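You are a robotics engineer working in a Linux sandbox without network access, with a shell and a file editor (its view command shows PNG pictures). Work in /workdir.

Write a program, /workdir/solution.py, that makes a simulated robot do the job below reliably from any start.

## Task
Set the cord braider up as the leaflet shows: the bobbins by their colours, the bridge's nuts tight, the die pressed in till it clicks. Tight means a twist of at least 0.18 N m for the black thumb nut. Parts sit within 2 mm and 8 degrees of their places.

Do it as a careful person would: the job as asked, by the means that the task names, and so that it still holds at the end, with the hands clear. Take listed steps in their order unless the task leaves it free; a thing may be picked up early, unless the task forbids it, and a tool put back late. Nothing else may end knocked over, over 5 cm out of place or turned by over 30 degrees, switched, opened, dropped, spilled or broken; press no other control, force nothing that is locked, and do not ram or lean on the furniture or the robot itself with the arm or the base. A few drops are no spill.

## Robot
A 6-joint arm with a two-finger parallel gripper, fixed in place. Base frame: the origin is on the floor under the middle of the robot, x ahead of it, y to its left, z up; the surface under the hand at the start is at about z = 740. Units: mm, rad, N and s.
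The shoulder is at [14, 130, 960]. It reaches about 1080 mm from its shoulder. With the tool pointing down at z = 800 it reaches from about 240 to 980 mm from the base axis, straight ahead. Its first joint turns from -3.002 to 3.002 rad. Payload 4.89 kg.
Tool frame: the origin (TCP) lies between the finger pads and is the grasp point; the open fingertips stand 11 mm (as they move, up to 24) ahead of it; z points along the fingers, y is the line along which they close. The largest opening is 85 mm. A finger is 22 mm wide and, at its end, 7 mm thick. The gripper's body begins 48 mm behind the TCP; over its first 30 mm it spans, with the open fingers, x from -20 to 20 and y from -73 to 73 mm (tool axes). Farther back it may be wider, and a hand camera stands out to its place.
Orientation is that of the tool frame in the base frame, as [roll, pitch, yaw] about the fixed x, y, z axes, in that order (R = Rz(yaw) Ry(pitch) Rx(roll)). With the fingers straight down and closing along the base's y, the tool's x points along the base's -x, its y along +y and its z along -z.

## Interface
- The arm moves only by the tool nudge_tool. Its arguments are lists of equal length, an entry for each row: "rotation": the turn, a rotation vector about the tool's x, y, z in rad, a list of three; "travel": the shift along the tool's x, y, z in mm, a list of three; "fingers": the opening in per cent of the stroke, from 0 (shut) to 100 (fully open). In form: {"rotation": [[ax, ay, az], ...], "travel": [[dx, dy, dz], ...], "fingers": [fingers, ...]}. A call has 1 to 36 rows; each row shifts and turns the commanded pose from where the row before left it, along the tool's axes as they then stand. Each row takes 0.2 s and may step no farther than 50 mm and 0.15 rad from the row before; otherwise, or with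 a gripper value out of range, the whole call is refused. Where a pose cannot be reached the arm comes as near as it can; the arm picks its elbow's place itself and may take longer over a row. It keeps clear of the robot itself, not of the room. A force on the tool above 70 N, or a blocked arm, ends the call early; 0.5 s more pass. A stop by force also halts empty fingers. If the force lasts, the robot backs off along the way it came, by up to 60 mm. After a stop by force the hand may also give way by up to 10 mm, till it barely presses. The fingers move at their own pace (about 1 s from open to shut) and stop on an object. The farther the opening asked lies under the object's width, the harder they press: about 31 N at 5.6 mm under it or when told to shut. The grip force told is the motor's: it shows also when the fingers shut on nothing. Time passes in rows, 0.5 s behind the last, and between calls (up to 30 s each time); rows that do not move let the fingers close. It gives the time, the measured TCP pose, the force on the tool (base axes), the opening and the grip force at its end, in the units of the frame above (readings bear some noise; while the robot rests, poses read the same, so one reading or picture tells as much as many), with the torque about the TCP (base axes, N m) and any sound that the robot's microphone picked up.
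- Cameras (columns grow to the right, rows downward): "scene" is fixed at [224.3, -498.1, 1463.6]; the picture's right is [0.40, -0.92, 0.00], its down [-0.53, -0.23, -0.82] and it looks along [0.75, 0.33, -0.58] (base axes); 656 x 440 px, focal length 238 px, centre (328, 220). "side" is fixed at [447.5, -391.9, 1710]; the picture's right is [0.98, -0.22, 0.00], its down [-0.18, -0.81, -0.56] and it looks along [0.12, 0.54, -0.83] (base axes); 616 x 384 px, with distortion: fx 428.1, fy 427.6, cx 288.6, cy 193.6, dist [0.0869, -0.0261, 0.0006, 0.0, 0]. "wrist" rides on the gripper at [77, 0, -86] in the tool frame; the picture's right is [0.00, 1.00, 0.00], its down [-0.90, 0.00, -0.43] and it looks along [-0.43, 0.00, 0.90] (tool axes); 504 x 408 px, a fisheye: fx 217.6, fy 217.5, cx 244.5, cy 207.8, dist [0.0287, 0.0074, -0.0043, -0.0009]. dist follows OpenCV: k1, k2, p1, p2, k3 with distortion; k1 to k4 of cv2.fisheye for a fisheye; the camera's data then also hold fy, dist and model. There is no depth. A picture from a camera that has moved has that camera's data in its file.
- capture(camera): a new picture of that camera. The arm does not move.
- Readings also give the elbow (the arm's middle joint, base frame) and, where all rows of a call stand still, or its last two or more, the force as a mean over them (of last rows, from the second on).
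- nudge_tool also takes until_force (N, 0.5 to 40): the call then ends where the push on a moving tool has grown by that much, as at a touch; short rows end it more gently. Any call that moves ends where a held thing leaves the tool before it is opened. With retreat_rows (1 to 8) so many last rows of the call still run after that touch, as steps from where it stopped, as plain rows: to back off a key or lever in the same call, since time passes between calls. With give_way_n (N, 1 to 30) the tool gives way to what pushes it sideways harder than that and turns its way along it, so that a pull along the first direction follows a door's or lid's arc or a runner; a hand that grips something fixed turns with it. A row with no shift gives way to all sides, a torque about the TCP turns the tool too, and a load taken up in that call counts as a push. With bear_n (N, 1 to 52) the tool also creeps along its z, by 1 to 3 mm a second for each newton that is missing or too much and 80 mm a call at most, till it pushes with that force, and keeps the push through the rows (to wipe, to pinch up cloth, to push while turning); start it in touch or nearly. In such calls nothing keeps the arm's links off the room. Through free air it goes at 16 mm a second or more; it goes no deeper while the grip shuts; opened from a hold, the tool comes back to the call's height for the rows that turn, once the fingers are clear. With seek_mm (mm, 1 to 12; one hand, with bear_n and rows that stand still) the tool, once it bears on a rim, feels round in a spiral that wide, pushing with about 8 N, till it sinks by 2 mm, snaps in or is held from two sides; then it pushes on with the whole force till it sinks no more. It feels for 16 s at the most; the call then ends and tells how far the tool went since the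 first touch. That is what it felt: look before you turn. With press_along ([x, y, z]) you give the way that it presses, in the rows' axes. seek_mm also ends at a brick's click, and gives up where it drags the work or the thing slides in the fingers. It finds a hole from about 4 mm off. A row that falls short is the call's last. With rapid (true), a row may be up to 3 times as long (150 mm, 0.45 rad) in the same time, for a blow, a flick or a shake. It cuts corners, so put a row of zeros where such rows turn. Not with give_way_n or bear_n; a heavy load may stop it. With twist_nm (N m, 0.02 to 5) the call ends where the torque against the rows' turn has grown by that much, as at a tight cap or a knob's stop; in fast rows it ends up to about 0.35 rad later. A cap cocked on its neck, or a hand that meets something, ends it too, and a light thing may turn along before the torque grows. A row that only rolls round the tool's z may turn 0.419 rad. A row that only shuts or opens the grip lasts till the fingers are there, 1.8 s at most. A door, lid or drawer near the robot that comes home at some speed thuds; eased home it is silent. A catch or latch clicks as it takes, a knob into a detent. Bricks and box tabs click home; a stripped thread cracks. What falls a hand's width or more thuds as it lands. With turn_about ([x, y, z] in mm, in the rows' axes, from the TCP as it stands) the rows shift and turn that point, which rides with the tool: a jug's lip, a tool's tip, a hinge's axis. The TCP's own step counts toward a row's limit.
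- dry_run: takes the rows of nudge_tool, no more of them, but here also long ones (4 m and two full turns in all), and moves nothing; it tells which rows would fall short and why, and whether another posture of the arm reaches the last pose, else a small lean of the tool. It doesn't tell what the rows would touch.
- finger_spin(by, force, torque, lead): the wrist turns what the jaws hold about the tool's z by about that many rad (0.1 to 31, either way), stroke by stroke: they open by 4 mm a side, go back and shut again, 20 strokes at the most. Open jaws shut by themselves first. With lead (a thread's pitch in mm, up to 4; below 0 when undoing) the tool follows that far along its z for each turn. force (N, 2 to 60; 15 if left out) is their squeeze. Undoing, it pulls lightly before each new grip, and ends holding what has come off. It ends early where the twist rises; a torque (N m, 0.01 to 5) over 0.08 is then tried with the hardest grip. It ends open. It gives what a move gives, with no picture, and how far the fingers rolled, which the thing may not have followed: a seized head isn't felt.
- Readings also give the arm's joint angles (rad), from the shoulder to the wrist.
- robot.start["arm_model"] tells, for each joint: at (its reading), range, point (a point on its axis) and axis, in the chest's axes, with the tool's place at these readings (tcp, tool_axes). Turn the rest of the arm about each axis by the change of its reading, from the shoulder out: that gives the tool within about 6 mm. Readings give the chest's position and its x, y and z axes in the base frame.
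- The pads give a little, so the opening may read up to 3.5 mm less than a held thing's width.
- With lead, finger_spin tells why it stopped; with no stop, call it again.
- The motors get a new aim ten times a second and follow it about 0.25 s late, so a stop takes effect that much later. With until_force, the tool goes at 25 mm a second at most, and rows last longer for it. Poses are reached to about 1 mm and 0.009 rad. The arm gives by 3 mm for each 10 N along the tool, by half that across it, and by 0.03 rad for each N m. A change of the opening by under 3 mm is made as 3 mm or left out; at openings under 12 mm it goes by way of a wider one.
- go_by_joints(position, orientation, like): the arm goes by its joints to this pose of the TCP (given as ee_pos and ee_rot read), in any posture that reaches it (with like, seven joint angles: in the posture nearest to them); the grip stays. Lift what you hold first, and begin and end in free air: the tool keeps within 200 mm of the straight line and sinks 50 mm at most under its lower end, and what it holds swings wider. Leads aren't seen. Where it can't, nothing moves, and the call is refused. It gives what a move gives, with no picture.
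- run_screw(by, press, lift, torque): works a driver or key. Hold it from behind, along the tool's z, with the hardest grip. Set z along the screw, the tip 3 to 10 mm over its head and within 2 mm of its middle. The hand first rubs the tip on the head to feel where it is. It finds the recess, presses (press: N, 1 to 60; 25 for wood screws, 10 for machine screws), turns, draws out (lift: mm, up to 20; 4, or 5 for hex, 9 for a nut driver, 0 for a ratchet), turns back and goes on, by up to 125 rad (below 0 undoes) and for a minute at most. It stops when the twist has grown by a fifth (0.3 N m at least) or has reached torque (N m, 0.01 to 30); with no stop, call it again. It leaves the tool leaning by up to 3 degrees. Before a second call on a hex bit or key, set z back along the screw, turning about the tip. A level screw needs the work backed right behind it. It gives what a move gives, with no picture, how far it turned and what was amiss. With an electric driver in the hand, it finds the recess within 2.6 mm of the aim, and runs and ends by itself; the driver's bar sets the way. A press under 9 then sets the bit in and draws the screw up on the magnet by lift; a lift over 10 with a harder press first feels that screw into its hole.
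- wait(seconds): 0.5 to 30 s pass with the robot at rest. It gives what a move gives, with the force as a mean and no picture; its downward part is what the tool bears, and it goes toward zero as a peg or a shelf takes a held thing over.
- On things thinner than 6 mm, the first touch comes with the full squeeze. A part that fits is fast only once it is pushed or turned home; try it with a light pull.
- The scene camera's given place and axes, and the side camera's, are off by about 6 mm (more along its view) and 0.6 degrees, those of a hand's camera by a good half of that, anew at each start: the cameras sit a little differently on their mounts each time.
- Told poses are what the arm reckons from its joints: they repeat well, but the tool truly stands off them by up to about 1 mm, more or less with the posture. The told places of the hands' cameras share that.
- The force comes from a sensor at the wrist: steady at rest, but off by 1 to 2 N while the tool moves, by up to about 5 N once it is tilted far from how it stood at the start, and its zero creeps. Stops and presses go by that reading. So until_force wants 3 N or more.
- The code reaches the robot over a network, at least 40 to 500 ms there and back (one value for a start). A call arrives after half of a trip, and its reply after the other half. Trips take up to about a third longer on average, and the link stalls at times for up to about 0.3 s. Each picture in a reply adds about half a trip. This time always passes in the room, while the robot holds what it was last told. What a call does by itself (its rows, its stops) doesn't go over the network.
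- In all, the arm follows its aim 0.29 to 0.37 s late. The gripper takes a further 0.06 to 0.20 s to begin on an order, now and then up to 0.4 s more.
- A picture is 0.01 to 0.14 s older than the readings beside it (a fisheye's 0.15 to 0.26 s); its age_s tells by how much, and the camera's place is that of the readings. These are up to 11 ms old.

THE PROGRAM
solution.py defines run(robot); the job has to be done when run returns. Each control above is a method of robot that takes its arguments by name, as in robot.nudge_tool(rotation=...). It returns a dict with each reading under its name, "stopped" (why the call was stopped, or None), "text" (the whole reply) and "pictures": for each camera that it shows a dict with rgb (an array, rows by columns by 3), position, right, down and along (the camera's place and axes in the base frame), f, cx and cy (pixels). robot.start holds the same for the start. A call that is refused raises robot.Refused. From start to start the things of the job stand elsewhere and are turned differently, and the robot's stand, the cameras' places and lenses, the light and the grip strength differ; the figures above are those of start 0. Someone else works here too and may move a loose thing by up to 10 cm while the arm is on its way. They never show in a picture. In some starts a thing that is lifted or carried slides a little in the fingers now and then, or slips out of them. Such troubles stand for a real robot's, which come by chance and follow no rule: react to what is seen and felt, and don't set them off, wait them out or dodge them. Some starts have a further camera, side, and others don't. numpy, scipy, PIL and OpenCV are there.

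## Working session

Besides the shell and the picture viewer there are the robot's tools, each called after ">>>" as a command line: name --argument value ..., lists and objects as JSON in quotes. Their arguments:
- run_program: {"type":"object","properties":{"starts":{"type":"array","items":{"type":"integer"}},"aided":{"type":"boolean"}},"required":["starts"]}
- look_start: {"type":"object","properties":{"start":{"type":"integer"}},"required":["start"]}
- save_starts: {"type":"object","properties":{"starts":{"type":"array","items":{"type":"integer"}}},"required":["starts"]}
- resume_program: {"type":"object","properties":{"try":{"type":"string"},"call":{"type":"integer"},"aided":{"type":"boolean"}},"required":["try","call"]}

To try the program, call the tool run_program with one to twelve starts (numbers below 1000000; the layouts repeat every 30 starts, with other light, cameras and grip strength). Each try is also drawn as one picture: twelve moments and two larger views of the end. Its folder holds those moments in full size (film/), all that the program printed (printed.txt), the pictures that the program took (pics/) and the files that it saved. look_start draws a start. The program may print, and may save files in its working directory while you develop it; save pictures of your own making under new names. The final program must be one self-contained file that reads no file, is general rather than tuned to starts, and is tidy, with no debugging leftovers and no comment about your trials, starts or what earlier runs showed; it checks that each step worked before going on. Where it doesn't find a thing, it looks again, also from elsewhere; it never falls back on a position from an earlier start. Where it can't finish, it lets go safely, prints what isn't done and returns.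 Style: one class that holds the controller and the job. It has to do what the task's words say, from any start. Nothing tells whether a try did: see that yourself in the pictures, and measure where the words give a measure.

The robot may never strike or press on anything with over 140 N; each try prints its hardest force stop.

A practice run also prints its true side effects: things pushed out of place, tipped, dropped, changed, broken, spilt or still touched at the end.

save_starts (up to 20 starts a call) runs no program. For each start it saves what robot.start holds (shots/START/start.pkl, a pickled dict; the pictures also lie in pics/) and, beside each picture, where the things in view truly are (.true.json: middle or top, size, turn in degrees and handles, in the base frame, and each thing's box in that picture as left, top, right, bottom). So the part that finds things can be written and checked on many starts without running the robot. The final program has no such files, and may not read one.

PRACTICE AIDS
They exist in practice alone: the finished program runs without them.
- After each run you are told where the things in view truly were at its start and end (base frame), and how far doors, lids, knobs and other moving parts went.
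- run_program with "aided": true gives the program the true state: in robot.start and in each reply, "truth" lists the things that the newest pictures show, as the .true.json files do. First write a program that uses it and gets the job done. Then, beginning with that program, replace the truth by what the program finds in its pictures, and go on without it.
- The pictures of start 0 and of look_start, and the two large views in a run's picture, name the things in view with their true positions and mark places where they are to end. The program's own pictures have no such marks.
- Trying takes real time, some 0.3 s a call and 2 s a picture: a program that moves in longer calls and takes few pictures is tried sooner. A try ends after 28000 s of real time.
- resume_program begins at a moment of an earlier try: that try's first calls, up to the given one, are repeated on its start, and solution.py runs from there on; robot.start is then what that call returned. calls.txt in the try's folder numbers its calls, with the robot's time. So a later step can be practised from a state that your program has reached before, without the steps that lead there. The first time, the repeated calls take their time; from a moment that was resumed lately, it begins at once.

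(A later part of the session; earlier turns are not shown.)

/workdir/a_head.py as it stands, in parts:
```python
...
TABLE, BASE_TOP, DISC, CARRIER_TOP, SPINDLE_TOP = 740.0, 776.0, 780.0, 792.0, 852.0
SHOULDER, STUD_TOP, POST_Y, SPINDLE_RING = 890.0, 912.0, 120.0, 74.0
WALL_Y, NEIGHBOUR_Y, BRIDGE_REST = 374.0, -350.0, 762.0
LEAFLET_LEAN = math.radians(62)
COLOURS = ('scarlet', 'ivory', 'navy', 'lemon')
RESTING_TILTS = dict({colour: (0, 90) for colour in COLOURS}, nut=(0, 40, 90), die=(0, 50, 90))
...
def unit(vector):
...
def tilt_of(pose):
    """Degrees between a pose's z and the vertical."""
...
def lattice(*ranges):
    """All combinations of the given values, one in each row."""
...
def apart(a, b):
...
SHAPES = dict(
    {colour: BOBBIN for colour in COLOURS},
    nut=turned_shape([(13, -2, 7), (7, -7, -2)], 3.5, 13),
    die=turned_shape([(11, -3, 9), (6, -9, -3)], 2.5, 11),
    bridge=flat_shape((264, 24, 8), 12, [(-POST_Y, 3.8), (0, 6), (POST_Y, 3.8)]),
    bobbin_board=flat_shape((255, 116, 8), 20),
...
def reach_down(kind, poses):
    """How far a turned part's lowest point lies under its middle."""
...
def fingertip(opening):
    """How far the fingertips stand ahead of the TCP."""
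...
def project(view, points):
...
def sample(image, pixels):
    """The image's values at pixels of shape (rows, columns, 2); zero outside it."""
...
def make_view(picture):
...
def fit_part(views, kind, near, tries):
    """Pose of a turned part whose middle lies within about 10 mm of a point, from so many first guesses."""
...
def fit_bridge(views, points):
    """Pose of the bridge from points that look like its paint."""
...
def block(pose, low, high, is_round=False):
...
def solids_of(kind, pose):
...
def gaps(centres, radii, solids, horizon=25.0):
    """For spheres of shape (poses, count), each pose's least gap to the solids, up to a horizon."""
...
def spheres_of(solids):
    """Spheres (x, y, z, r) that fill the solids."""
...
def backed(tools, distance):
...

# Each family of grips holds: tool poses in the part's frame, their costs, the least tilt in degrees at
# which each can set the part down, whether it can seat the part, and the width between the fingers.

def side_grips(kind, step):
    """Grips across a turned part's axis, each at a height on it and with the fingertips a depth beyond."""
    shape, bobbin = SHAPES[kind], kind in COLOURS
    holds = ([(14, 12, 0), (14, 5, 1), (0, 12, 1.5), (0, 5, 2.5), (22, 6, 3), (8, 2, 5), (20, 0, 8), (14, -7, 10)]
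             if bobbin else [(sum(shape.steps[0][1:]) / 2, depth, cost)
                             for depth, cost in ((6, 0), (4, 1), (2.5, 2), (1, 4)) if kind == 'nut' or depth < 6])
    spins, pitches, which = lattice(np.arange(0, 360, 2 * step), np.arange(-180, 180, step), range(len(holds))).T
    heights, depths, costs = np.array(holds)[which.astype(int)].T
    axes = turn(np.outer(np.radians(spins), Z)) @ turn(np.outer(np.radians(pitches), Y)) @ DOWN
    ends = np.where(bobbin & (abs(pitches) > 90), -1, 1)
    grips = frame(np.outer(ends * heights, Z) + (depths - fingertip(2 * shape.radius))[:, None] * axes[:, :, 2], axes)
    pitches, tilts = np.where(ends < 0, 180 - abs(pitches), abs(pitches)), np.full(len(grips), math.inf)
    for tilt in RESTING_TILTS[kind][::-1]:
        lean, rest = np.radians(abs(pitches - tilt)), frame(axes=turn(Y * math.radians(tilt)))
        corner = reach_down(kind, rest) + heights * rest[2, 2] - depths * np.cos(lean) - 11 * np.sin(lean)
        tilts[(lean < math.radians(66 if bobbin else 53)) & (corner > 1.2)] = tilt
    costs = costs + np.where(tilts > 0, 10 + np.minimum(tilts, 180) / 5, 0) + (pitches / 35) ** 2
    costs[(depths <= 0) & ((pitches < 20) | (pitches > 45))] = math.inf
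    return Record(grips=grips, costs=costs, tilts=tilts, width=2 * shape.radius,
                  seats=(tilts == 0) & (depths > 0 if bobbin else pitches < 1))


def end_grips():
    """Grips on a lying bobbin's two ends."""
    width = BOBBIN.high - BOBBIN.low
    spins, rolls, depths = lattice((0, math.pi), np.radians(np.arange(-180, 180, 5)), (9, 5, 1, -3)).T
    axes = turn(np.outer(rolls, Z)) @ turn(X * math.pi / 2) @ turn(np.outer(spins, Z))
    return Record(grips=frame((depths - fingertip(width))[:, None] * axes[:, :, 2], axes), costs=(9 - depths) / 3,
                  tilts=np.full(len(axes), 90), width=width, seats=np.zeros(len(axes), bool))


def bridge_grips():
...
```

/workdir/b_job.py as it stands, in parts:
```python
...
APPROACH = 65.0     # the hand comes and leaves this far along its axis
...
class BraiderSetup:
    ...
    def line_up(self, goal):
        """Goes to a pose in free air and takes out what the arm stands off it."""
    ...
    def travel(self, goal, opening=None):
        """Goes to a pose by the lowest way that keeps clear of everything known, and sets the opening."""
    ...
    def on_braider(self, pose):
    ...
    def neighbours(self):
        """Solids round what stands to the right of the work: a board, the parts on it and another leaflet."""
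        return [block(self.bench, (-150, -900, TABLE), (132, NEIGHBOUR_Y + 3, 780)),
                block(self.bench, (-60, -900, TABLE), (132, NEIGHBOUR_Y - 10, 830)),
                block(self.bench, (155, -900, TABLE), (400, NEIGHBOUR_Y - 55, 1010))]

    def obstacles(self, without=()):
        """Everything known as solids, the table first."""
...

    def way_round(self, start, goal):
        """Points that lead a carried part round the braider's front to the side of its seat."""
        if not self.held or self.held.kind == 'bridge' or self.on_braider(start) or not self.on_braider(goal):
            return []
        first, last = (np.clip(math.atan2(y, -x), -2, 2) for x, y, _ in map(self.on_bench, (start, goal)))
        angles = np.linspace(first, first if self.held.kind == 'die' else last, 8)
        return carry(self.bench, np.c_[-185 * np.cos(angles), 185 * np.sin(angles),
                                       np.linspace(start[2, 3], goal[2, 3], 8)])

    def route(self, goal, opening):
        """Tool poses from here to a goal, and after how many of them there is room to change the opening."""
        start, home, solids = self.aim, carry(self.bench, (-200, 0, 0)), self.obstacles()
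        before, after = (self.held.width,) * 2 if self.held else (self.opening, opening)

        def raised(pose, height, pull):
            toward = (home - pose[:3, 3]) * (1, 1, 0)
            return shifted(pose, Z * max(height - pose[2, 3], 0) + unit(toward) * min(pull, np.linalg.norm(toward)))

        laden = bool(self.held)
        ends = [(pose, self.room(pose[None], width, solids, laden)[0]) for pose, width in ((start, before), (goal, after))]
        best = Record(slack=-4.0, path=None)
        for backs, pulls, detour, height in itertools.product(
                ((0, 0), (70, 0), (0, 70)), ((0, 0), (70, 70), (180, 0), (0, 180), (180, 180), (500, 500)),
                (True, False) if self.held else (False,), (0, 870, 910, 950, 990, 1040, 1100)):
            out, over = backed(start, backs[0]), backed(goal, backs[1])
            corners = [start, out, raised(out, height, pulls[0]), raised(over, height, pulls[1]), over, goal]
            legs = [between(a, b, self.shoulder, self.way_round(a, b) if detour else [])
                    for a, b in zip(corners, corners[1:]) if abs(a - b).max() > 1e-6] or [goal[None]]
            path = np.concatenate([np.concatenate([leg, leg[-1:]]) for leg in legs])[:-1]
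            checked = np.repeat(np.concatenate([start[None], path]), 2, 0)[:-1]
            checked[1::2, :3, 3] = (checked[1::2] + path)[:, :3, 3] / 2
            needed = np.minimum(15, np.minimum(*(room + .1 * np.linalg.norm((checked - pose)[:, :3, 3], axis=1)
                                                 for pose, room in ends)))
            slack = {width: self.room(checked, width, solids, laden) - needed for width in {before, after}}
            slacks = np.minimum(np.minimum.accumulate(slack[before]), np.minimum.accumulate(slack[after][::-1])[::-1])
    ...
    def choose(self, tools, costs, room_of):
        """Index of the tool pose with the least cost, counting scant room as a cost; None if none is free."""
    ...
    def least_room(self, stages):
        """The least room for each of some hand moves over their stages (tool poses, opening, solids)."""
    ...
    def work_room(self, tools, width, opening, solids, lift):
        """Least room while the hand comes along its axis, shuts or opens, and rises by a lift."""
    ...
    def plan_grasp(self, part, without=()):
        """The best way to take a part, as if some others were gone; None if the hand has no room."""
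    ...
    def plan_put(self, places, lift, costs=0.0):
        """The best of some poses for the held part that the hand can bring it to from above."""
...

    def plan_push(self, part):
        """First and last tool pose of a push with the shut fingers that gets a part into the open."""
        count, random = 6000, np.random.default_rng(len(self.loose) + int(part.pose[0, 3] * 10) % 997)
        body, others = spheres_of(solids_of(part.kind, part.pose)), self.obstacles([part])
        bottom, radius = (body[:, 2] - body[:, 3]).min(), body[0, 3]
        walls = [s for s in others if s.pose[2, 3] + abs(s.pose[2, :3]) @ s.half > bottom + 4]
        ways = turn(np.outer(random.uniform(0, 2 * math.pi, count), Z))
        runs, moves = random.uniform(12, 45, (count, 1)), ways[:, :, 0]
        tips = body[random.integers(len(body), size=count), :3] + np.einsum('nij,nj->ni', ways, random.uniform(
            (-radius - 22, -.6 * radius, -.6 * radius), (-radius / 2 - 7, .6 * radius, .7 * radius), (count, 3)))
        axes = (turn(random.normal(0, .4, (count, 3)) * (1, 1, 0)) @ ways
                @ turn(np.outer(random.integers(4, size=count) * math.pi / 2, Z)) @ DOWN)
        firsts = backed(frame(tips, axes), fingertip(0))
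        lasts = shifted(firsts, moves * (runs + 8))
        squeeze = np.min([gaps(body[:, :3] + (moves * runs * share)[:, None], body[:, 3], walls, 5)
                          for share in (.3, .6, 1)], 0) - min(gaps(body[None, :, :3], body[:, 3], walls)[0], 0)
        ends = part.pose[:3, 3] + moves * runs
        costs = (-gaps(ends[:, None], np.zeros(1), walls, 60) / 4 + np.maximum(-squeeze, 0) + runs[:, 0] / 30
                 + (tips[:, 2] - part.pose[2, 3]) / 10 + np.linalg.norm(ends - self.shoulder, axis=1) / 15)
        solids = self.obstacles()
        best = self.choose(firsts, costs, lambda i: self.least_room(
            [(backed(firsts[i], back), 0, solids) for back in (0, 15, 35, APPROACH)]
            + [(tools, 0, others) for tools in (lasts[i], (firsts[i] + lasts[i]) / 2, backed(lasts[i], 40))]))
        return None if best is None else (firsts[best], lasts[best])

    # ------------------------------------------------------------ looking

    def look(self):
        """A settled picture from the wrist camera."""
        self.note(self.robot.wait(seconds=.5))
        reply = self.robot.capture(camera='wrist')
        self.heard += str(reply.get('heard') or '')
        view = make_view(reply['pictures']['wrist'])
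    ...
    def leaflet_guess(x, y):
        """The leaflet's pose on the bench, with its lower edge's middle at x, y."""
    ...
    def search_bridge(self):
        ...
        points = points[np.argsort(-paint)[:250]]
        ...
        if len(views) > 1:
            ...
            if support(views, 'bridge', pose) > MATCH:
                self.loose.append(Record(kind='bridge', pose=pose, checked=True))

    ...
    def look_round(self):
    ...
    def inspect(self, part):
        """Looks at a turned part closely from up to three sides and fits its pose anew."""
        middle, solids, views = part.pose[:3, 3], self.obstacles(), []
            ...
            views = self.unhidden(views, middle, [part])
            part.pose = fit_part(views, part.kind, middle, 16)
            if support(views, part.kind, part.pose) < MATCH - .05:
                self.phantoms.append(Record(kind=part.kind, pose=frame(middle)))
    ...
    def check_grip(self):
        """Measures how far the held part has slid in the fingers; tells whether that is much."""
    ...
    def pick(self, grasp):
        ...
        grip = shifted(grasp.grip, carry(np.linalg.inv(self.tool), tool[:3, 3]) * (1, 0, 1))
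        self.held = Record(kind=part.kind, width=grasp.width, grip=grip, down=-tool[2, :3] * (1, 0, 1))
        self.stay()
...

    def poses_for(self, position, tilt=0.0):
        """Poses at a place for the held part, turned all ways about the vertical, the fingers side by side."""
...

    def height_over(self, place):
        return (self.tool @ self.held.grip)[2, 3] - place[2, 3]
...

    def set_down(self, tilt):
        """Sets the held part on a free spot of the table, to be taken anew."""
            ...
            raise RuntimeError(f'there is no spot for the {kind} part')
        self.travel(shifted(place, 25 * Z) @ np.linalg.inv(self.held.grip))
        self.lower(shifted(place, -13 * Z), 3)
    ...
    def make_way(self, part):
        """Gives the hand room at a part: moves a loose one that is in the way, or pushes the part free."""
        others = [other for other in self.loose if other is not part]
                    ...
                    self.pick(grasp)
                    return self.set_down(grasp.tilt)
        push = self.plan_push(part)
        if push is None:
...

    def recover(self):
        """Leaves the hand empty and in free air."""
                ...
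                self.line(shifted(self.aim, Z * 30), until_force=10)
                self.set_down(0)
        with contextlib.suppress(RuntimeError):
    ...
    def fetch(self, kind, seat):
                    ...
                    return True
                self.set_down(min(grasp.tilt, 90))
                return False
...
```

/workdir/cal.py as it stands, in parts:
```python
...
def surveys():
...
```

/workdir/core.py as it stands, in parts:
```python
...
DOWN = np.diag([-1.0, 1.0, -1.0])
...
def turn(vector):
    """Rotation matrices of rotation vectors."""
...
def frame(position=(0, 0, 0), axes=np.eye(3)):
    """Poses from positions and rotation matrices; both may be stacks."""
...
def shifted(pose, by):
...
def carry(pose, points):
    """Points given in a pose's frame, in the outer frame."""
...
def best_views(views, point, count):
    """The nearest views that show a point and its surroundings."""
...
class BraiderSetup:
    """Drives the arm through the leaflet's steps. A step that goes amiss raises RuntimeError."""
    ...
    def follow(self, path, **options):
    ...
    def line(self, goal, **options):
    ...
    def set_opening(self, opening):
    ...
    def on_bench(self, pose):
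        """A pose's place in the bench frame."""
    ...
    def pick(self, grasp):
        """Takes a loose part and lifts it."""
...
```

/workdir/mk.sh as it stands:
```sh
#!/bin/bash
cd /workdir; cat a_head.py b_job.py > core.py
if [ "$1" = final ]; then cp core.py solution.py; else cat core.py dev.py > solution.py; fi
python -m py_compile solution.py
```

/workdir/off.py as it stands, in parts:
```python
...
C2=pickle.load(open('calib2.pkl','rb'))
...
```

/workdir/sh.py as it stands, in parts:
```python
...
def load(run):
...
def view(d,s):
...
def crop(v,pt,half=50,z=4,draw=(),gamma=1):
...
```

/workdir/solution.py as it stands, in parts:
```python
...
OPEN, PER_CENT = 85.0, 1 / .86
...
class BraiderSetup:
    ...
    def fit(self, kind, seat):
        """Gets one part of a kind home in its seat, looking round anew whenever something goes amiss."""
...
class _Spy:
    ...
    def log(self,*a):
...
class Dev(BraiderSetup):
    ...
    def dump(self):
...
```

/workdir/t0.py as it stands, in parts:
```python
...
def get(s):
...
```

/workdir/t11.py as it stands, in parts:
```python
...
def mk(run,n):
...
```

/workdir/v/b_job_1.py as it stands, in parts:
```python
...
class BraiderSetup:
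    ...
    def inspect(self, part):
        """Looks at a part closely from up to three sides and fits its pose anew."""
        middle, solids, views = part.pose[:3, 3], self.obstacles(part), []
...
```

View /workdir/v/x.png

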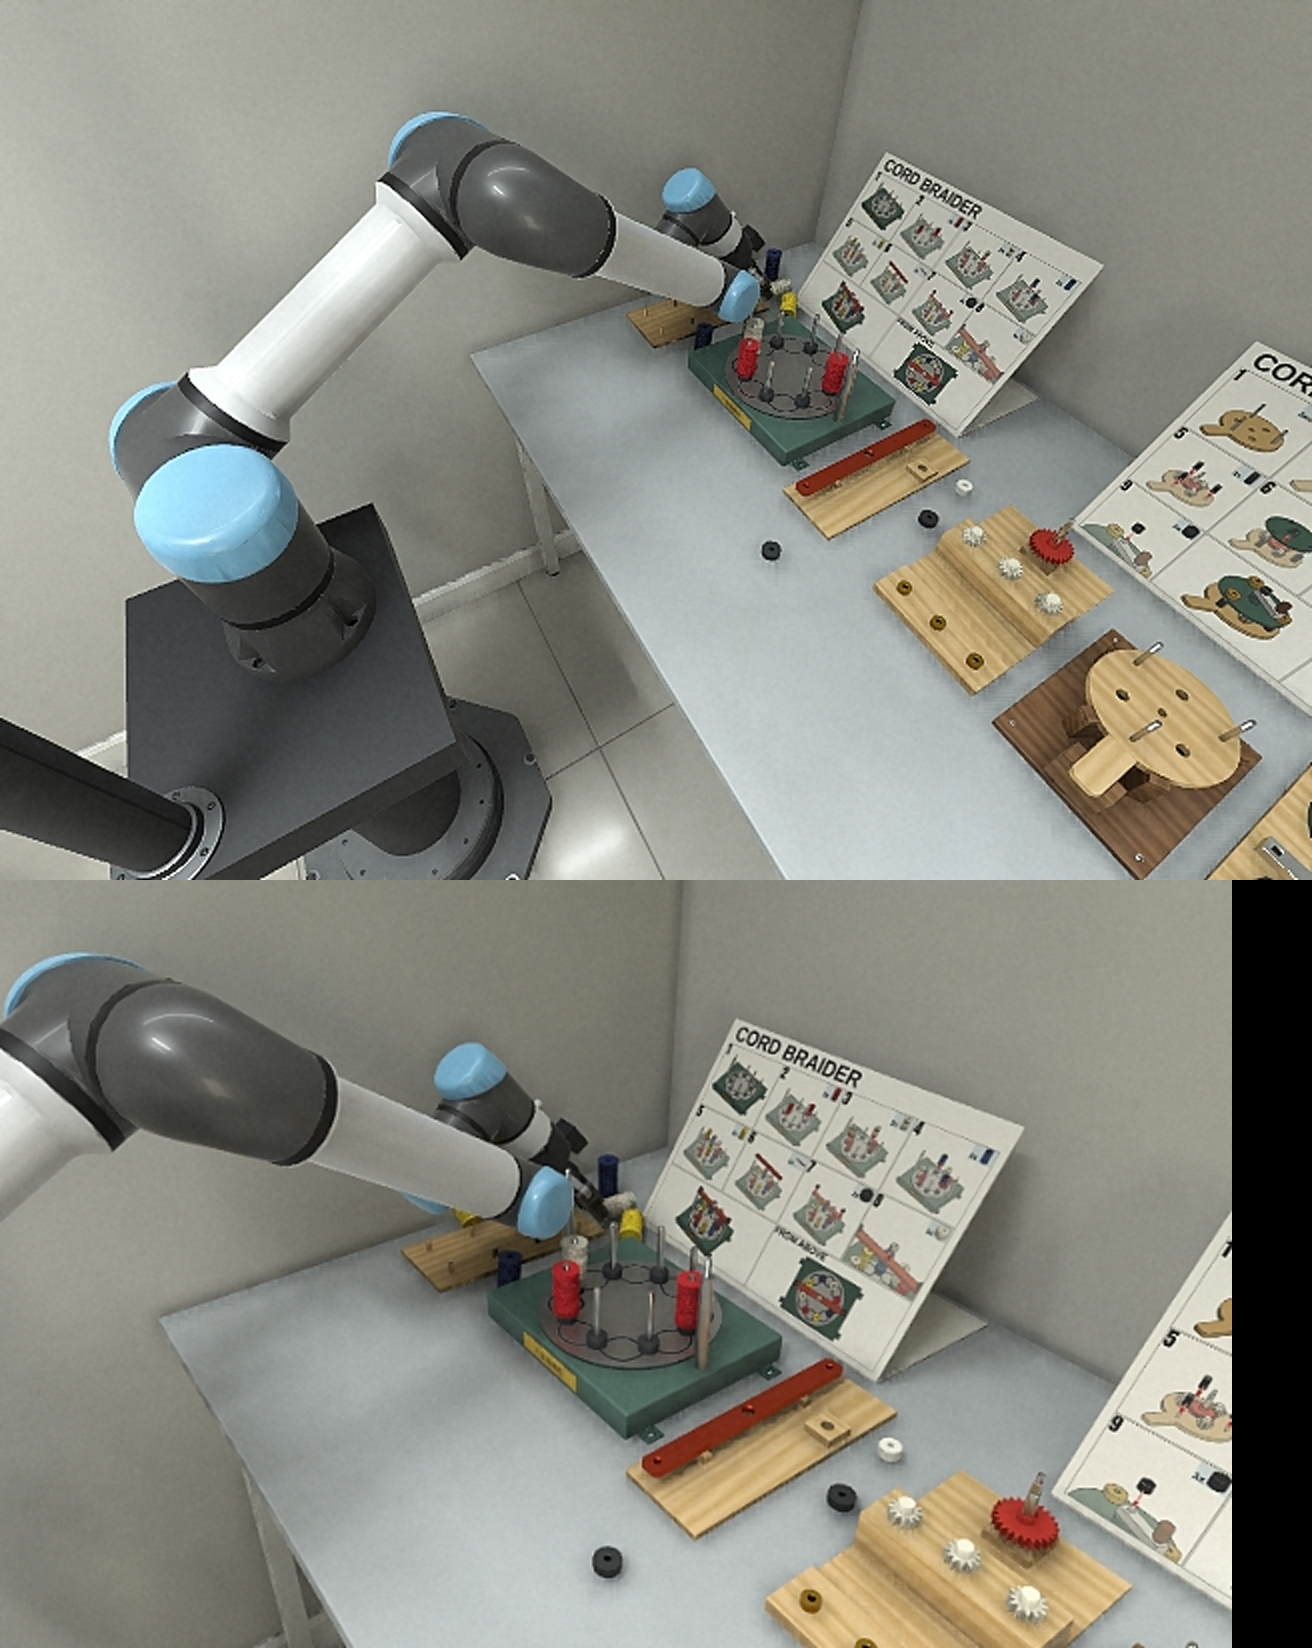

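```bash
cd /workdir && cat > t17.py <<'EOF'
from t11 import *
ims=[]
for run,n,pt in (('028_start33',350,(-2,-149,746)),('028_start40',271,(-48,-155,746)),('028_start31',530,(163,-412,751))):
    d=load(run); c=[s for s in d['shots'] if n-22<s['n']<=n+4]
    pt=carry(d['bench'],pt)
    vs=best_views([view(d,s) for s in c],pt,2)
    ims.append(np.vstack([crop(v,pt,110,2) for v in vs]))
cv2.imwrite('v/x.png',np.hstack(ims)[...,::-1])
EOF
OMP_NUM_THREADS=1 python t17.py && echo ok
```

```text
ok
```

View /workdir/v/x.png

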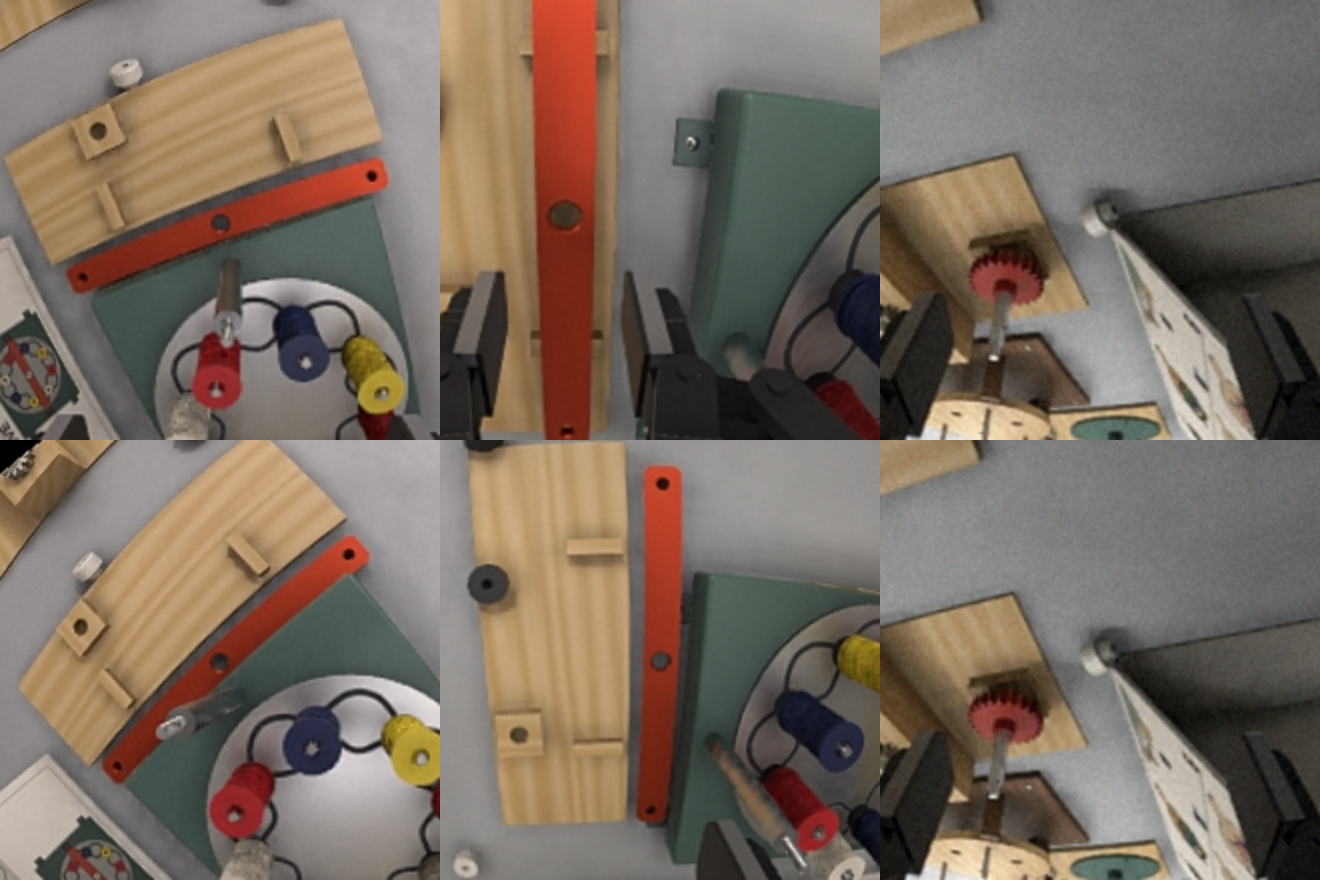

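```bash
cd /workdir && for f in runs/0{18,19,20,21,22,26,28}*/log.txt; do r=$(basename $(dirname $f)); echo -n "$r picks=$(grep -c ' pick -> ' $f): "; grep -B1 -E 'RAISED the \w+ part is (not in the fingers|not where)' $f | grep -v '^--' | awk '{ if ($0 ~ /RAISED/) {printf "[%s %s %s %s]", $3, $6, ($0 ~ /where/ ? "moved":"drop"), prev; prev=""} else { if (match($0,/stopped in row [0-9]+/)) prev=substr($0,RSTART+11,RLENGTH-11) "/" $5; else prev="" } }' | cut -c1-260; echo; done | grep -v '^$'; grep -h 'left the tool' runs/026_start35/log.txt | cut -c1-400
```

```text
018_start0 picks=21: [hover ivory drop row 17/17][seat_bobbin ivory drop ][hover navy drop row 14/14][seat_bobbin navy drop ]
018_start14 picks=19: [pick lemon drop row 2/2][pick lemon drop ]
018_start24 picks=4: [pick scarlet moved ][set_down ivory drop row 5/14]
018_start4 picks=19: 
019_start0 picks=: 
020_start0 picks=15: [hover scarlet drop row 6/6]
020_start12 picks=0: 
020_start16 picks=15: 
020_start19 picks=0: 
020_start22 picks=0: 
020_start23 picks=13: 
020_start24 picks=0: 
020_start27 picks=1: 
020_start28 picks=15: [pick navy drop ][hover bridge drop row 4/23]
020_start4 picks=13: [inspect nut moved ][hover nut drop row 17/19][inspect nut moved ][inspect nut moved ][inspect nut moved ][inspect nut moved ][inspect nut moved ][inspect nut moved ][inspect nut moved ][inspect nut moved ][inspect nut moved ][inspect nut moved ][inspect nut m
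021_start28 picks=: 
022_start12 picks=15: 
022_start19 picks=5: 
022_start22 picks=16: 
022_start24 picks=12: 
022_start27 picks=13: 
022_start28 picks=6: [pick navy drop ]
022_start4 picks=12: 
022_start8 picks=14: 
026_start32 picks=16: [pick nut drop row 2/2]
026_start35 picks=15: [hover navy drop row 6/8]
026_start39 picks=13: 
026_start45 picks=12: 
026_start46 picks=14: 
026_start49 picks=16: 
026_start53 picks=13: 
026_start58 picks=15: 
028_start31 picks=17: [pick nut drop row 2/2]
028_start33 picks=13: 
028_start36 picks=26: [set_down nut drop row 7/7][pick nut drop ]
028_start37 picks=31: [hover ivory drop row 10/25][inspect nut moved ][inspect nut moved ][inspect nut moved ][inspect nut moved ][inspect nut moved ][inspect nut moved ]
028_start40 picks=11: 
028_start41 picks=20: 
[136 229s]      . nudge_ 8 0.0  pos [265.  784.6 919.1] F [-0.2  0.3 -0.5] Tz -0.01 w 0.0 q6 0.969 stopped in row 6: the held thing left the tool; the commanded pose is now the measured one  grep: runs/019*/log.txt: No such file or directory
grep: runs/019*/log.txt: No such file or directory
grep: runs/021*/log.txt: No such file or directory
grep: runs/021*/log.txt: No such file or directory
```

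```bash
cd /workdir
python - <<'EOF'
import pickle
d=pickle.load(open('runs/028_start33/shots.pkl','rb'))
s=open('core.py').read()+f'''

def run(robot):
    j=BraiderSetup(robot); j.bench=np.array({d['bench'].tolist()})
    def tr(): return [(j.on_bench(frame(t['centre'])).round(),t['yaw'],t['tilt']) for t in robot.capture(camera='wrist').get('truth',[]) if 'bridge' in t['name']]
    axes=j.bench[:3,:3]@turn(Z*-math.pi/2)@DOWN
    j.line(shifted(j.aim,Z*60)); j.set_opening(0)
    j.line(frame(carry(j.bench,(-124,-152,1000)),axes)); j.line(frame(carry(j.bench,(-124,-152,790)),axes)); print(tr())
    print(j.line(shifted(j.aim,-Z*30),until_force=3), j.on_bench(j.tool))
    for f in (4,4,8,8):
        j.aim=j.tool
        st=j.follow(np.array([shifted(j.aim,-j.bench[:3,0]*8*i) for i in range(1,6)]),bear_n=f)
        r=robot.wait(seconds=.5); print(f,st,j.on_bench(j.tool),r['contact_force'],tr())
    j.aim=j.tool; j.line(shifted(j.aim,Z*60))
'''
open('solution.py','w').write(s)
EOF
```

```text
(no output)
```

>>> resume_program --try "028_start33" --call 354 --aided true

```text
start 33: the program ran to its end; ended at 652 s after 19 calls; force stops 0; side effects: none; picture: runs/029_start33/film.png
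truly, at the start (base frame, mm): scarlet bobbin middle [316.0, 715.0, 768.0], turned -66.0 degrees; ivory bobbin middle [133.0, 664.0, 768.0], turned 67.0 degrees; navy bobbin middle [365.0, 894.0, 776.0], turned 110.0 degrees; lemon bobbin middle [329.0, 800.0, 776.0], turned -45.0 degrees; ivory bobbin middle [406.0, 813.0, 771.0], turned -90.0 degrees; scarlet bobbin middle [183.0, 823.0, 768.0], turned -81.0 degrees; lemon bobbin middle [238.0, 799.0, 776.0], turned -45.0 degrees; navy bobbin middle [245.0, 642.0, 755.0], turned -163.0 degrees; die bridge middle [591.0, 495.0, 762.0], turned 45.0 degrees; black thumb nut middle [388.0, 355.0, 747.0], turned -139.0 degrees; black thumb nut middle [595.0, 334.0, 747.0], turned 66.0 degrees; braiding die middle [668.0, 448.0, 750.0], turned -6.0 degrees; bridge board middle [610.0, 476.0, 749.0], turned -45.0 degrees; brass bush middle [642.0, 281.0, 754.0], turned -45.0 degrees; pinion spindle middle [720.0, 359.0, 775.0], turned -45.0 degrees
truly, at the end (base frame, mm): scarlet bobbin middle [523.0, 603.0, 820.0], turned -38.0 degrees; ivory bobbin middle [386.0, 660.0, 820.0], turned 67.0 degrees; navy bobbin middle [483.0, 563.0, 820.0], turned 108.0 degrees; lemon bobbin middle [426.0, 699.0, 820.0], turned -75.0 degrees; ivory bobbin middle [523.0, 660.0, 820.0], turned -85.0 degrees; scarlet bobbin middle [386.0, 603.0, 820.0], turned -87.0 degrees; lemon bobbin middle [426.0, 563.0, 820.0], turned -45.0 degrees; navy bobbin middle [483.0, 699.0, 820.0], turned -170.0 degrees; die bridge middle [446.0, 414.0, 746.0], turned 45.0 degrees; black thumb nut middle [343.0, 312.0, 747.0], turned -141.0 degrees; black thumb nut middle [595.0, 334.0, 747.0], turned 66.0 degrees; braiding die middle [668.0, 448.0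, 750.0], turned -6.0 degrees; brass bush middle [642.0, 281.0, 754.0], turned -45.0 degrees; bridge board middle [610.0, 476.0, 749.0], turned -45.0 degrees; brass bush middle [681.0, 243.0, 754.0], turned -45.0 degrees; pinion spindle middle [720.0, 359.0, 775.0], turned -45.0 degrees
[(array([  -1., -148.,  747.]), 44.0, 0), (array([   0., -219.,  749.]), -45.0, 0)]
stopped in row 1: the force on the tool changed by as much as was asked; the commanded pose now lies on the row's line, as far along as the tool got [-124.19147849 -152.27209858  774.7       ]
4 None [-163.71869369 -151.91257297  772.3       ] [0.4, 0.0, 1.4] [(array([ -40., -147.,  749.]), 44.0, 2), (array([   0., -219.,  749.]), -45.0, 0)]
4 None [-203.59955843 -152.18939004  772.        ] [1.2, 0.1, 2.6] [(array([ -80., -147.,  747.]), 45.0, 1), (array([   0., -219.,  749.]), -45.0, 0)]
8 None [-242.91463091 -151.7591858   772.        ] [2.1, 1.6, 7.0] [(array([-119., -147.,  746.]), 45.0, 1), (array([   0., -219.,  749.]), -45.0, 0)]
8 None [-282.51258884 -151.61178154  771.7       ] [1.6, 2.2, 7.4] [(array([-159., -147.,  746.]), 45.0, 1), (array([   0., -219.,  749.]), -45.0, 0)]
```

```bash
cd /workdir && cp a_head.py v/a_head_3.py && cp b_job.py v/b_job_3.py && cat > t18.py <<'EOF'
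from t11 import *
import glob
# ortho view of the bench front + neighbour leaflet truth
o=[]
for s in range(30):
    disc=off.C2[s][0]; b=shifted(disc,-Z*disc[2,3]); d=pickle.load(open(off.cal.surveys()[s],'rb'))
    T=[t for t in d['truth'] if 'leaflet' in t['name'] and 'braider' not in t['name']]
    for f in glob.glob(f'shots/{s}/pics/*.true.json'):
        import json; q=json.load(open(f)); q=q if isinstance(q,list) else q.get('things',[])
        T+=[t for t in q if 'leaflet' in t['name'] and 'braider' not in t['name']]
    if T: o.append(str(carry(np.linalg.inv(b),T[0].get('centre')).round().astype(int)[:2]))
print(*o)
ims=[]
for s in (3,10,19,23):
    disc=off.C2[s][0]; b=shifted(disc,-Z*disc[2,3]); st=pickle.load(open(f'shots/{s}/start.pkl','rb')); v=make_view(st['pictures']['scene'])
    us,vs=np.arange(400,-600,-3.),np.arange(450,-600,-3.)
    im=sample(v.rgb,project(v,carry(b,lattice(us,vs,[TABLE])).reshape(len(us),len(vs),3))).astype(np.uint8).copy()
    for u in (-300,-400,-500): cv2.line(im,(0,int((400-u)/3)),(30,int((400-u)/3)),(255,0,0),1)
    ims.append(im)
cv2.imwrite('v/x.png',np.hstack(ims)[...,::-1])
EOF
OMP_NUM_THREADS=1 python t18.py
```

```text
(no output)
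```

View /workdir/v/x.png

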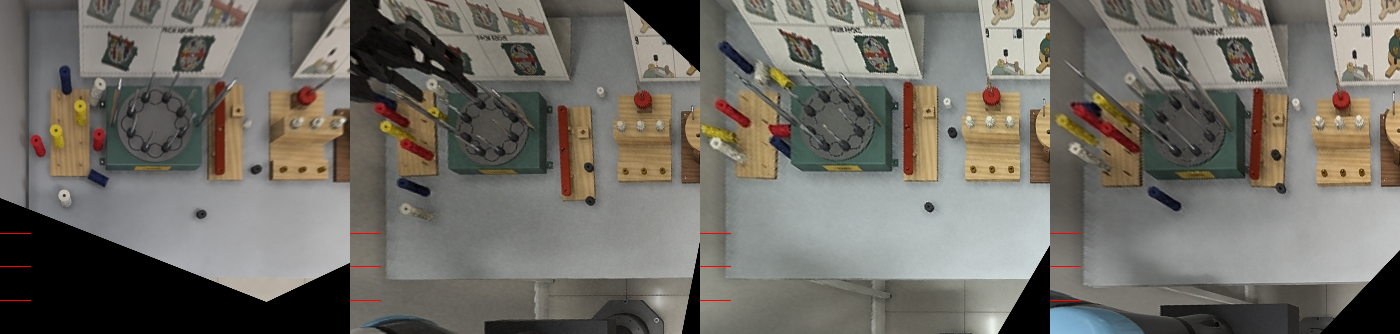

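```bash
cd /workdir && python - <<'EOF'
s=open('a_head.py').read()
old=s[s.index("def side_grips("):s.index("def end_grips(")]
new='''def side_grips(kind, step):
    """Grips across a turned part's axis: at a height on it, with the fingertips a depth beyond and set aside.

    Shallow grips only fetch a far bobbin; grips with the pads' corners only turn an upturned part over.
    """
    shape, bobbin = SHAPES[kind], kind in COLOURS
    middle = sum(shape.steps[0][1:]) / 2
    if bobbin:
        holds = [(14, 12, 0, 0), (14, 5, 0, 1), (0, 12, 0, 1.5), (0, 5, 0, 2.5), (22, 6, 0, 3), (8, 2, 0, 5),
                 (20, 0, 0, 8), (14, -7, 0, 10)]
    else:
        holds = [(middle, 6, 0, 0)] * (kind == 'nut') + [(middle, 4, 0, 1), (middle, 2.5, 0, 2), (middle, 1, 0, 4)]
        holds += [(middle - 1, depth, aside, 9 - depth) for depth in (3.5, 2) for aside in (-7, 7)]
    spins, pitches, which = lattice(np.arange(0, 360, 2 * step), np.arange(-180, 180, step), range(len(holds))).T
    heights, depths, asides, costs = np.array(holds)[which.astype(int)].T
    axes = turn(np.outer(np.radians(spins), Z)) @ turn(np.outer(np.radians(pitches), Y)) @ DOWN
    ends = np.where(bobbin & (abs(pitches) > 90), -1, 1)
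    grips = frame(np.outer(ends * heights, Z), axes) @ frame(np.c_[asides, 0 * asides, depths - fingertip(2 * shape.radius)])
    pitches, tilts = np.where(ends < 0, 180 - abs(pitches), abs(pitches)), np.full(len(grips), 180.0)
    for tilt in RESTING_TILTS[kind][::-1]:
        lean, rest = np.radians(abs(pitches - tilt)), frame(axes=turn(Y * math.radians(tilt)))
        corner = reach_down(kind, rest) + heights * rest[2, 2] - depths * np.cos(lean) - 11 * np.sin(lean)
        tilts[(lean < math.radians(66 if bobbin else 53)) & (corner > 1.2)] = tilt
    tilts[(asides != 0) & (pitches < 148)] = 90
    costs = costs + np.where(tilts > 0, 10 + tilts / 5, 0) + (pitches / 35) ** 2
    costs[(depths <= 0) & ((pitches < 20) | (pitches > 45)) | (asides != 0) & (pitches < 115)] = math.inf
    return Record(grips=grips, costs=costs, tilts=np.minimum(tilts, 90), width=2 * shape.radius,
                  seats=(tilts == 0) & (depths > 0 if bobbin else pitches < 1))


'''
s=s.replace(old,new)
s=s.replace("WALL_Y, NEIGHBOUR_Y, BRIDGE_REST = 374.0, -350.0, 762.0","WALL_Y, NEIGHBOUR_Y, FRONT_X, BRIDGE_REST = 374.0, -350.0, -430.0, 762.0")
s=s.replace("# Each family of grips holds: tool poses in the part's frame, their costs, the least tilt in degrees at\n# which each can set the part down,","# Each family of grips holds: tool poses in the part's frame, their costs, the tilt in degrees at\n# which each sets the part down,")
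open('a_head.py','w').write(s)

s=open('b_job.py').read()
s=s.replace("""                block(self.bench, (155, -900, TABLE), (400, NEIGHBOUR_Y - 55, 1010))]""","""                block(self.bench @ self.leaflet_guess(155, NEIGHBOUR_Y - 290), (-160, -235, -150), (155, 235, 4))]""")
old=s[s.index("    def way_round("):s.index("    def route(")]
new='''    def way_round(self, start, goal, radius):
        """Points that lead a carried part low round the braider's front and up beside its seat."""
        if not radius or self.on_braider(start) or not self.on_braider(goal):
            return []
        first, last = (np.clip(math.atan2(y, -x), -2, 2) for x, y, _ in map(self.on_bench, (start, goal)))
        angles = np.linspace(first, np.clip(first, -1.2, 1.2) if self.held.kind == 'die' else last, 8)[[*range(8), -1]]
        return carry(self.bench, np.c_[-radius * np.cos(angles), radius * np.sin(angles),
                                       [start[2, 3]] * 8 + [max(start[2, 3], goal[2, 3])]])

'''
s=s.replace(old,new)
s=s.replace("""        best = Record(slack=-4.0, path=None)
        for backs, pulls, detour, height in itertools.product(
                ((0, 0), (70, 0), (0, 70)), ((0, 0), (70, 70), (180, 0), (0, 180), (180, 180), (500, 500)),
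                (True, False) if self.held else (False,), (0, 870, 910, 950, 990, 1040, 1100)):
""","""        heights = (0, 835, 870, 910, 950, 990, 1040, 1100)
        detours = laden and self.held.kind != 'bridge' and self.on_braider(goal)
        courses = [*itertools.product(heights, (185, 230) if detours else ()), *itertools.product(heights, [0])]
        best = Record(slack=-4.0, path=None)
        for backs, pulls, (height, radius) in itertools.product(
                ((0, 0), (70, 0), (0, 70)), ((0, 0), (70, 70), (180, 0), (0, 180), (180, 180), (500, 500)), courses):
""")
s=s.replace("self.way_round(a, b) if detour else [])","self.way_round(a, b, radius))")
old=s[s.index("    def plan_push("):s.index("    # ------------------------------------------------------------ looking")]
new='''    def plan_slide(self, part):
        """First and last tool pose of a move with the shut fingers that gets a part into the open.

        The bridge is drawn lengthwise by its top; other parts are pushed from the side.
        """
        count, random = 6000, np.random.default_rng(len(self.loose) + int(abs(part.pose[0, 3]) * 10))
        body, others = spheres_of(solids_of(part.kind, part.pose)), self.obstacles([part])
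        bottom, radius = (body[:, 2] - body[:, 3]).min(), body[0, 3]
        walls = [s for s in others if s.pose[2, 3] + abs(s.pose[2, :3]) @ s.half > bottom + 6]
        if part.kind == 'bridge':
            along = random.choice((-1, 1), (count, 1)) * part.pose[:3, 0]
            ways = turn(np.outer(np.arctan2(along[:, 1], along[:, 0]) + random.normal(0, .1, count), Z))
            runs = random.uniform(40, 220, (count, 1))
            tips = part.pose[:3, 3] + along * random.uniform(20, 126, (count, 1)) + Z * (radius + 8)
        else:
            ways, runs = turn(np.outer(random.uniform(0, 2 * math.pi, count), Z)), random.uniform(12, 45, (count, 1))
            tips = body[random.integers(len(body), size=count), :3] + np.einsum('nij,nj->ni', ways, random.uniform(
                (-radius - 22, -.6 * radius, -.6 * radius), (-radius / 2 - 7, .6 * radius, .7 * radius), (count, 3)))
        moves = ways[:, :, 0] * runs
        axes = (turn(random.normal(0, .4, (count, 3)) * (1, 1, 0)) @ ways
                @ turn(np.outer(random.integers(4, size=count) * math.pi / 2, Z)) @ DOWN)
        firsts = backed(frame(tips, axes), fingertip(0))
        lasts = shifted(firsts, moves + 8 * unit(moves))
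        some, ends = body[::1 + len(body) // 25], part.pose[:3, 3] + moves
        squeeze = np.min([gaps(some[:, :3] + share * moves[:, None], some[:, 3], walls, 5)
                          for share in (.3, .6, 1)], 0) - min(gaps(some[None, :, :3], some[:, 3], walls)[0], 0)
        costs = (-gaps(ends[:, None], np.zeros(1), walls, 40) / 4 + np.maximum(-squeeze, 0) + runs[:, 0] / runs.max()
                 + (tips[:, 2] - part.pose[2, 3]) / 10 + np.linalg.norm(ends - self.shoulder, axis=1) / 30
                 + np.where(carry(np.linalg.inv(self.bench), ends)[:, 0] > FRONT_X + 170, 0, math.inf))
        solids = self.obstacles()
        best = self.choose(firsts, costs + ((180 - tilt_of(firsts)) / 30) ** 2, lambda i: self.least_room(
            [(backed(firsts[i], back), 0, solids) for back in (0, 15, 35, APPROACH)] + [(backed(lasts[i], 40), 0, others)]
            + [(firsts[i] + share * (lasts[i] - firsts[i]), 0, others) for share in (.25, .5, .75, 1)]))
        return None if best is None else (firsts[best], lasts[best])

'''
s=s.replace(old,new)
old=s[s.index("        push = self.plan_push(part)"):s.index("    def recover(")]
new='''        slide = self.plan_slide(part)
        if slide is None:
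            raise RuntimeError(f'the hand has no room at the {part.kind} part')
        first, last = slide
        self.travel(backed(first, APPROACH), 0)
        self.line_up(backed(first, 32))
        if not self.line(first, until_force=6) or apart(self.tool, first) < 10:
            if part.kind != 'bridge':
                self.line(last, until_force=12)
            elif self.line(shifted(self.aim, -16 * Z), until_force=3):
                steps = np.linspace(0, (last - first)[:3, 3], 31)[1:]
                self.follow(shifted(np.array([self.aim] * len(steps)), steps), bear_n=6,
                            press_along=(-self.aim[2, :3]).tolist())
                self.aim = self.tool
        self.line(backed(self.aim, 40), until_force=12)
        return self.look_round()

'''
s=s.replace(old,new)
s=s.replace("or pushes the part free.","or slides the part free.")
s=s.replace("return self.set_down(grasp.tilt)","return self.set_down()").replace("self.set_down(0)","self.set_down()").replace("self.set_down(min(grasp.tilt, 90))","self.set_down()")
s=s.replace("self.held = Record(kind=part.kind, width=grasp.width, grip=grip, down=","self.held = Record(kind=part.kind, width=grasp.width, grip=grip, tilt=grasp.tilt, down=")
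old=s[s.index("    def poses_for("):s.index("    def height_over(")]
new='''    def poses_for(self, position, tilt=0.0, most=1.3):
        """Poses at a place for the held part, turned all ways about the vertical, the fingers side by side.

        The part comes as near to a tilt in degrees as a greatest lean of the hand allows.
        """
        grip, headings = self.held.grip, turn(np.outer(np.radians(np.arange(0, 360, 10)), Z))
        pitch = math.atan2(grip[0, 2], -grip[2, 2])
        if self.held.kind in COLOURS and abs(pitch) > math.pi / 2:
            pitch -= math.copysign(math.pi, pitch)
        lean = 0.0 if abs(grip[1, 2]) > .7 else pitch - math.copysign(math.radians(tilt), pitch)
        return frame(position, headings @ turn(Y * np.clip(lean, -most, most)) @ DOWN @ grip[:3, :3])

'''
s=s.replace(old,new)
old=s[s.index("    def set_down("):s.index("        self.travel(shifted(place, 25 * Z)")]
new='''    def plan_spot(self):
        """A pose for the held part on, or just over, a free spot of the table."""
        kind = self.held.kind
        spots = carry(self.bench, lattice((-180, -220, -260), np.arange(-200, 250, 40), [TABLE + 45]))
        free = gaps(spots[:, None], np.zeros(1), self.obstacles()[1:], 80)
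        ranks = np.linalg.norm(spots - self.tool[:3, 3], axis=1) / 200 + (80 - free) / 10
        for most, rise in itertools.product((1.3, 1.05, .8, 0), (2, 8, 16)):
            places = np.concatenate([self.poses_for(spot, self.held.tilt, most) for spot in spots[np.argsort(ranks)[:8]]])
            places[:, 2, 3] = TABLE + rise + (-SHAPES[kind].low if kind == 'bridge' else reach_down(kind, places))
            costs = np.repeat(np.sort(ranks)[:8], len(places) // 8)
            place = self.plan_put(places, 40, costs + 20 * (kind == 'bridge') * abs(places[:, :3, 0] @ self.bench[:3, 0]))
            if place is not None:
                return place
        raise RuntimeError(f'there is no spot for the {kind} part')

    def set_down(self):
        """Sets the held part on the table, to be taken anew."""
        self.check_grip()
        kind, place = self.held.kind, self.plan_spot()
'''
s=s.replace(old,new)
s=s.replace("""                self.loose.append(Record(kind='bridge', pose=pose, checked=True))""","""                self.loose.append(Record(kind='bridge', pose=pose, checked=tilt_of(pose) < .1))""")
s=s.replace('"""Looks at a turned part closely','"""Looks at a part closely')
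s=s.replace("""            part.pose = fit_part(views, part.kind, middle, 16)
""","""            if part.kind == 'bridge':
                part.pose = fit_bridge(views, carry(part.pose, lattice(np.arange(-120, 121, 20), [0], [0])))
            else:
                part.pose = fit_part(views, part.kind, middle, 16)
""")
open('b_job.py','w').write(s)
s=open('dev.py').read().replace('plan_push','plan_slide plan_spot')
open('dev.py','w').write(s)
EOF
sed -i 's/^DROPS=.*/DROPS=0/' dev.py; ./mk.sh; cat > t19.py <<'EOF'
from t11 import *
import time
from sh import truth
def ld(run,n,kind,pose=None):
    d,s,j=mk(run,n); p=[p for p in j.loose if p.kind==kind][0]; return j,p
def sh(j,t): return f'{j.on_bench(t).round(1)} T{tilt_of(t):.0f}'
for run,n,kind in (('028_start36',322,'nut'),('028_start37',400,'nut')):
    j,p=ld(run,n,kind); t=time.time(); g=j.plan_grasp(p); print(sh(j,p.pose),'->',sh(j,g.tool),g.tilt,g.grip[:3,3],j.work_room(g.tool[None],g.width,g.opening,j.obstacles([p]),g.lift),time.time()-t)
    j.loose.remove(p) if 0 else None; j.loose=[q for q in j.loose if q is not p]
    j.held=Record(kind=kind,width=g.width,grip=g.grip,tilt=g.tilt); j.tool=j.aim=shifted(g.tool,50*Z); pl=j.plan_spot(); print('  spot',sh(j,pl),'tool',sh(j,pl@np.linalg.inv(g.grip)),time.time()-t)
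    path,_=j.route(shifted(pl,25*Z)@np.linalg.inv(g.grip),26); print('  rows',len(path),path[:,2,3].max())
for run,n in (('028_start33',362),('028_start40',283)):
    d,s,j=mk(run,n); print([ (k,sh(j,p)) for k,p in s['loose']]); 
    p=[p for p in j.loose if p.kind=='bridge']
    p=p[0] if p else Record(kind='bridge',pose=j.bench@frame((-1.6,-149,744) if '33' in run else (-48,-155.4,744),turn(Z*-.02)))
    j.loose=[q for q in j.loose if q is not p]+[p]
    t=time.time(); r=j.plan_slide(p); print(sh(j,p.pose),r and [sh(j,x) for x in r],time.time()-t)
    if r:
        p.pose=shifted(p.pose,(r[1]-r[0])[:3,3]); print('  grasp',j.plan_grasp(p) is not None)
EOF
OMP_NUM_THREADS=1 python t19.py
```

```text
[-313.   -11.1  747.5] T178 -> [-302.5  -19.7  762.5] T122 90.0 [-5.7   0.   19.42] [0.28] 0.3204312324523926
  spot [-260.    0.  755.] T90 tool [-271.2    9.4  769. ] T150 0.39617276191711426
  rows 12 810.9879362896579
[-116.  -252.7  754. ] T0 -> [-116.  -252.7  776.2] T180 0.0 [-0.   -0.   22.17] [4.] 0.1958012580871582
  spot [-220. -200.  749.] T0 tool [-220.  -200.   771.2] T180 0.24170517921447754
  rows 4 818.6703162054042
[('nut', '[-243.1 -148.3  747. ] T0'), ('nut', '[-111.2 -309.5  747. ] T0'), ('die', '[  20.8 -280.1  751.7] T47')]
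[  -1.6 -149.   744. ] T0 ['[-124.6 -149.9  779.6] T169', '[-310.8 -160.5  779.6] T169'] 0.5333197116851807
  grasp True
[('nut', '[-198.1 -272.7  750.5] T44'), ('nut', '[-101.5 -271.6  753.4] T0'), ('die', '[ 126.6 -306.3  750.2] T0')]
[ -48.  -155.4  744. ] T0 ['[-124.2 -157.1  779.8] T172', '[-343.2 -145.1  779.8] T172'] 0.15384125709533691
  grasp True
```

```bash
cd /workdir && cat > res.py <<'EOF'
# usage: res.py RUN CALL [stop-after kinds count]  -> solution.py that resumes with that run's knowledge
import sys,pickle,subprocess
subprocess.run('./mk.sh',shell=True)
run,n=sys.argv[1],int(sys.argv[2]); more=int(sys.argv[3]) if len(sys.argv)>3 else 12
d=pickle.load(open(f'runs/{run}/shots.pkl','rb')); s=[s for s in d['shots'] if s['n']<=n][-1]
L=lambda a:f'np.array({a.tolist()})'
open('solution.py','a').write(f'''
def run(robot):
    j=Dev(_Spy(robot)); j.bench,j.mount,j.cast={L(d['bench'])},{L(d['mount'])},{L(d['cast'])}
    j.furniture={{{', '.join(f"'{k}':{L(v)}" for k,v in d['furniture'].items())}}}
    j.opening=OPEN if j.width>80 else round(j.width)
    steps=j.steps(['ivory','lemon','navy','scarlet'][0:0] or ['navy','lemon','ivory','scarlet','lemon','navy','scarlet','ivory'])
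    done=[{', '.join(L(p) for k,p in s['seated'])}]
    j.seated=[Record(kind=k,pose=p) for k,p in steps if any(apart(p,q)<3 for q in done)]
    try:
        j.look_round()
        for kind,seat in [(k,p) for k,p in steps if not any(apart(p,q)<3 for q in done)][:{more}]: j.fit(kind,seat)
        print('done')
    except Exception: print(traceback.format_exc()[-600:]); j.robot.log(traceback.format_exc())
    j.dump(); print('calls',j.robot.n,'time',j.robot.t)
''')
EOF
python res.py 028_start36 291 1
```

```text
(no output)
```

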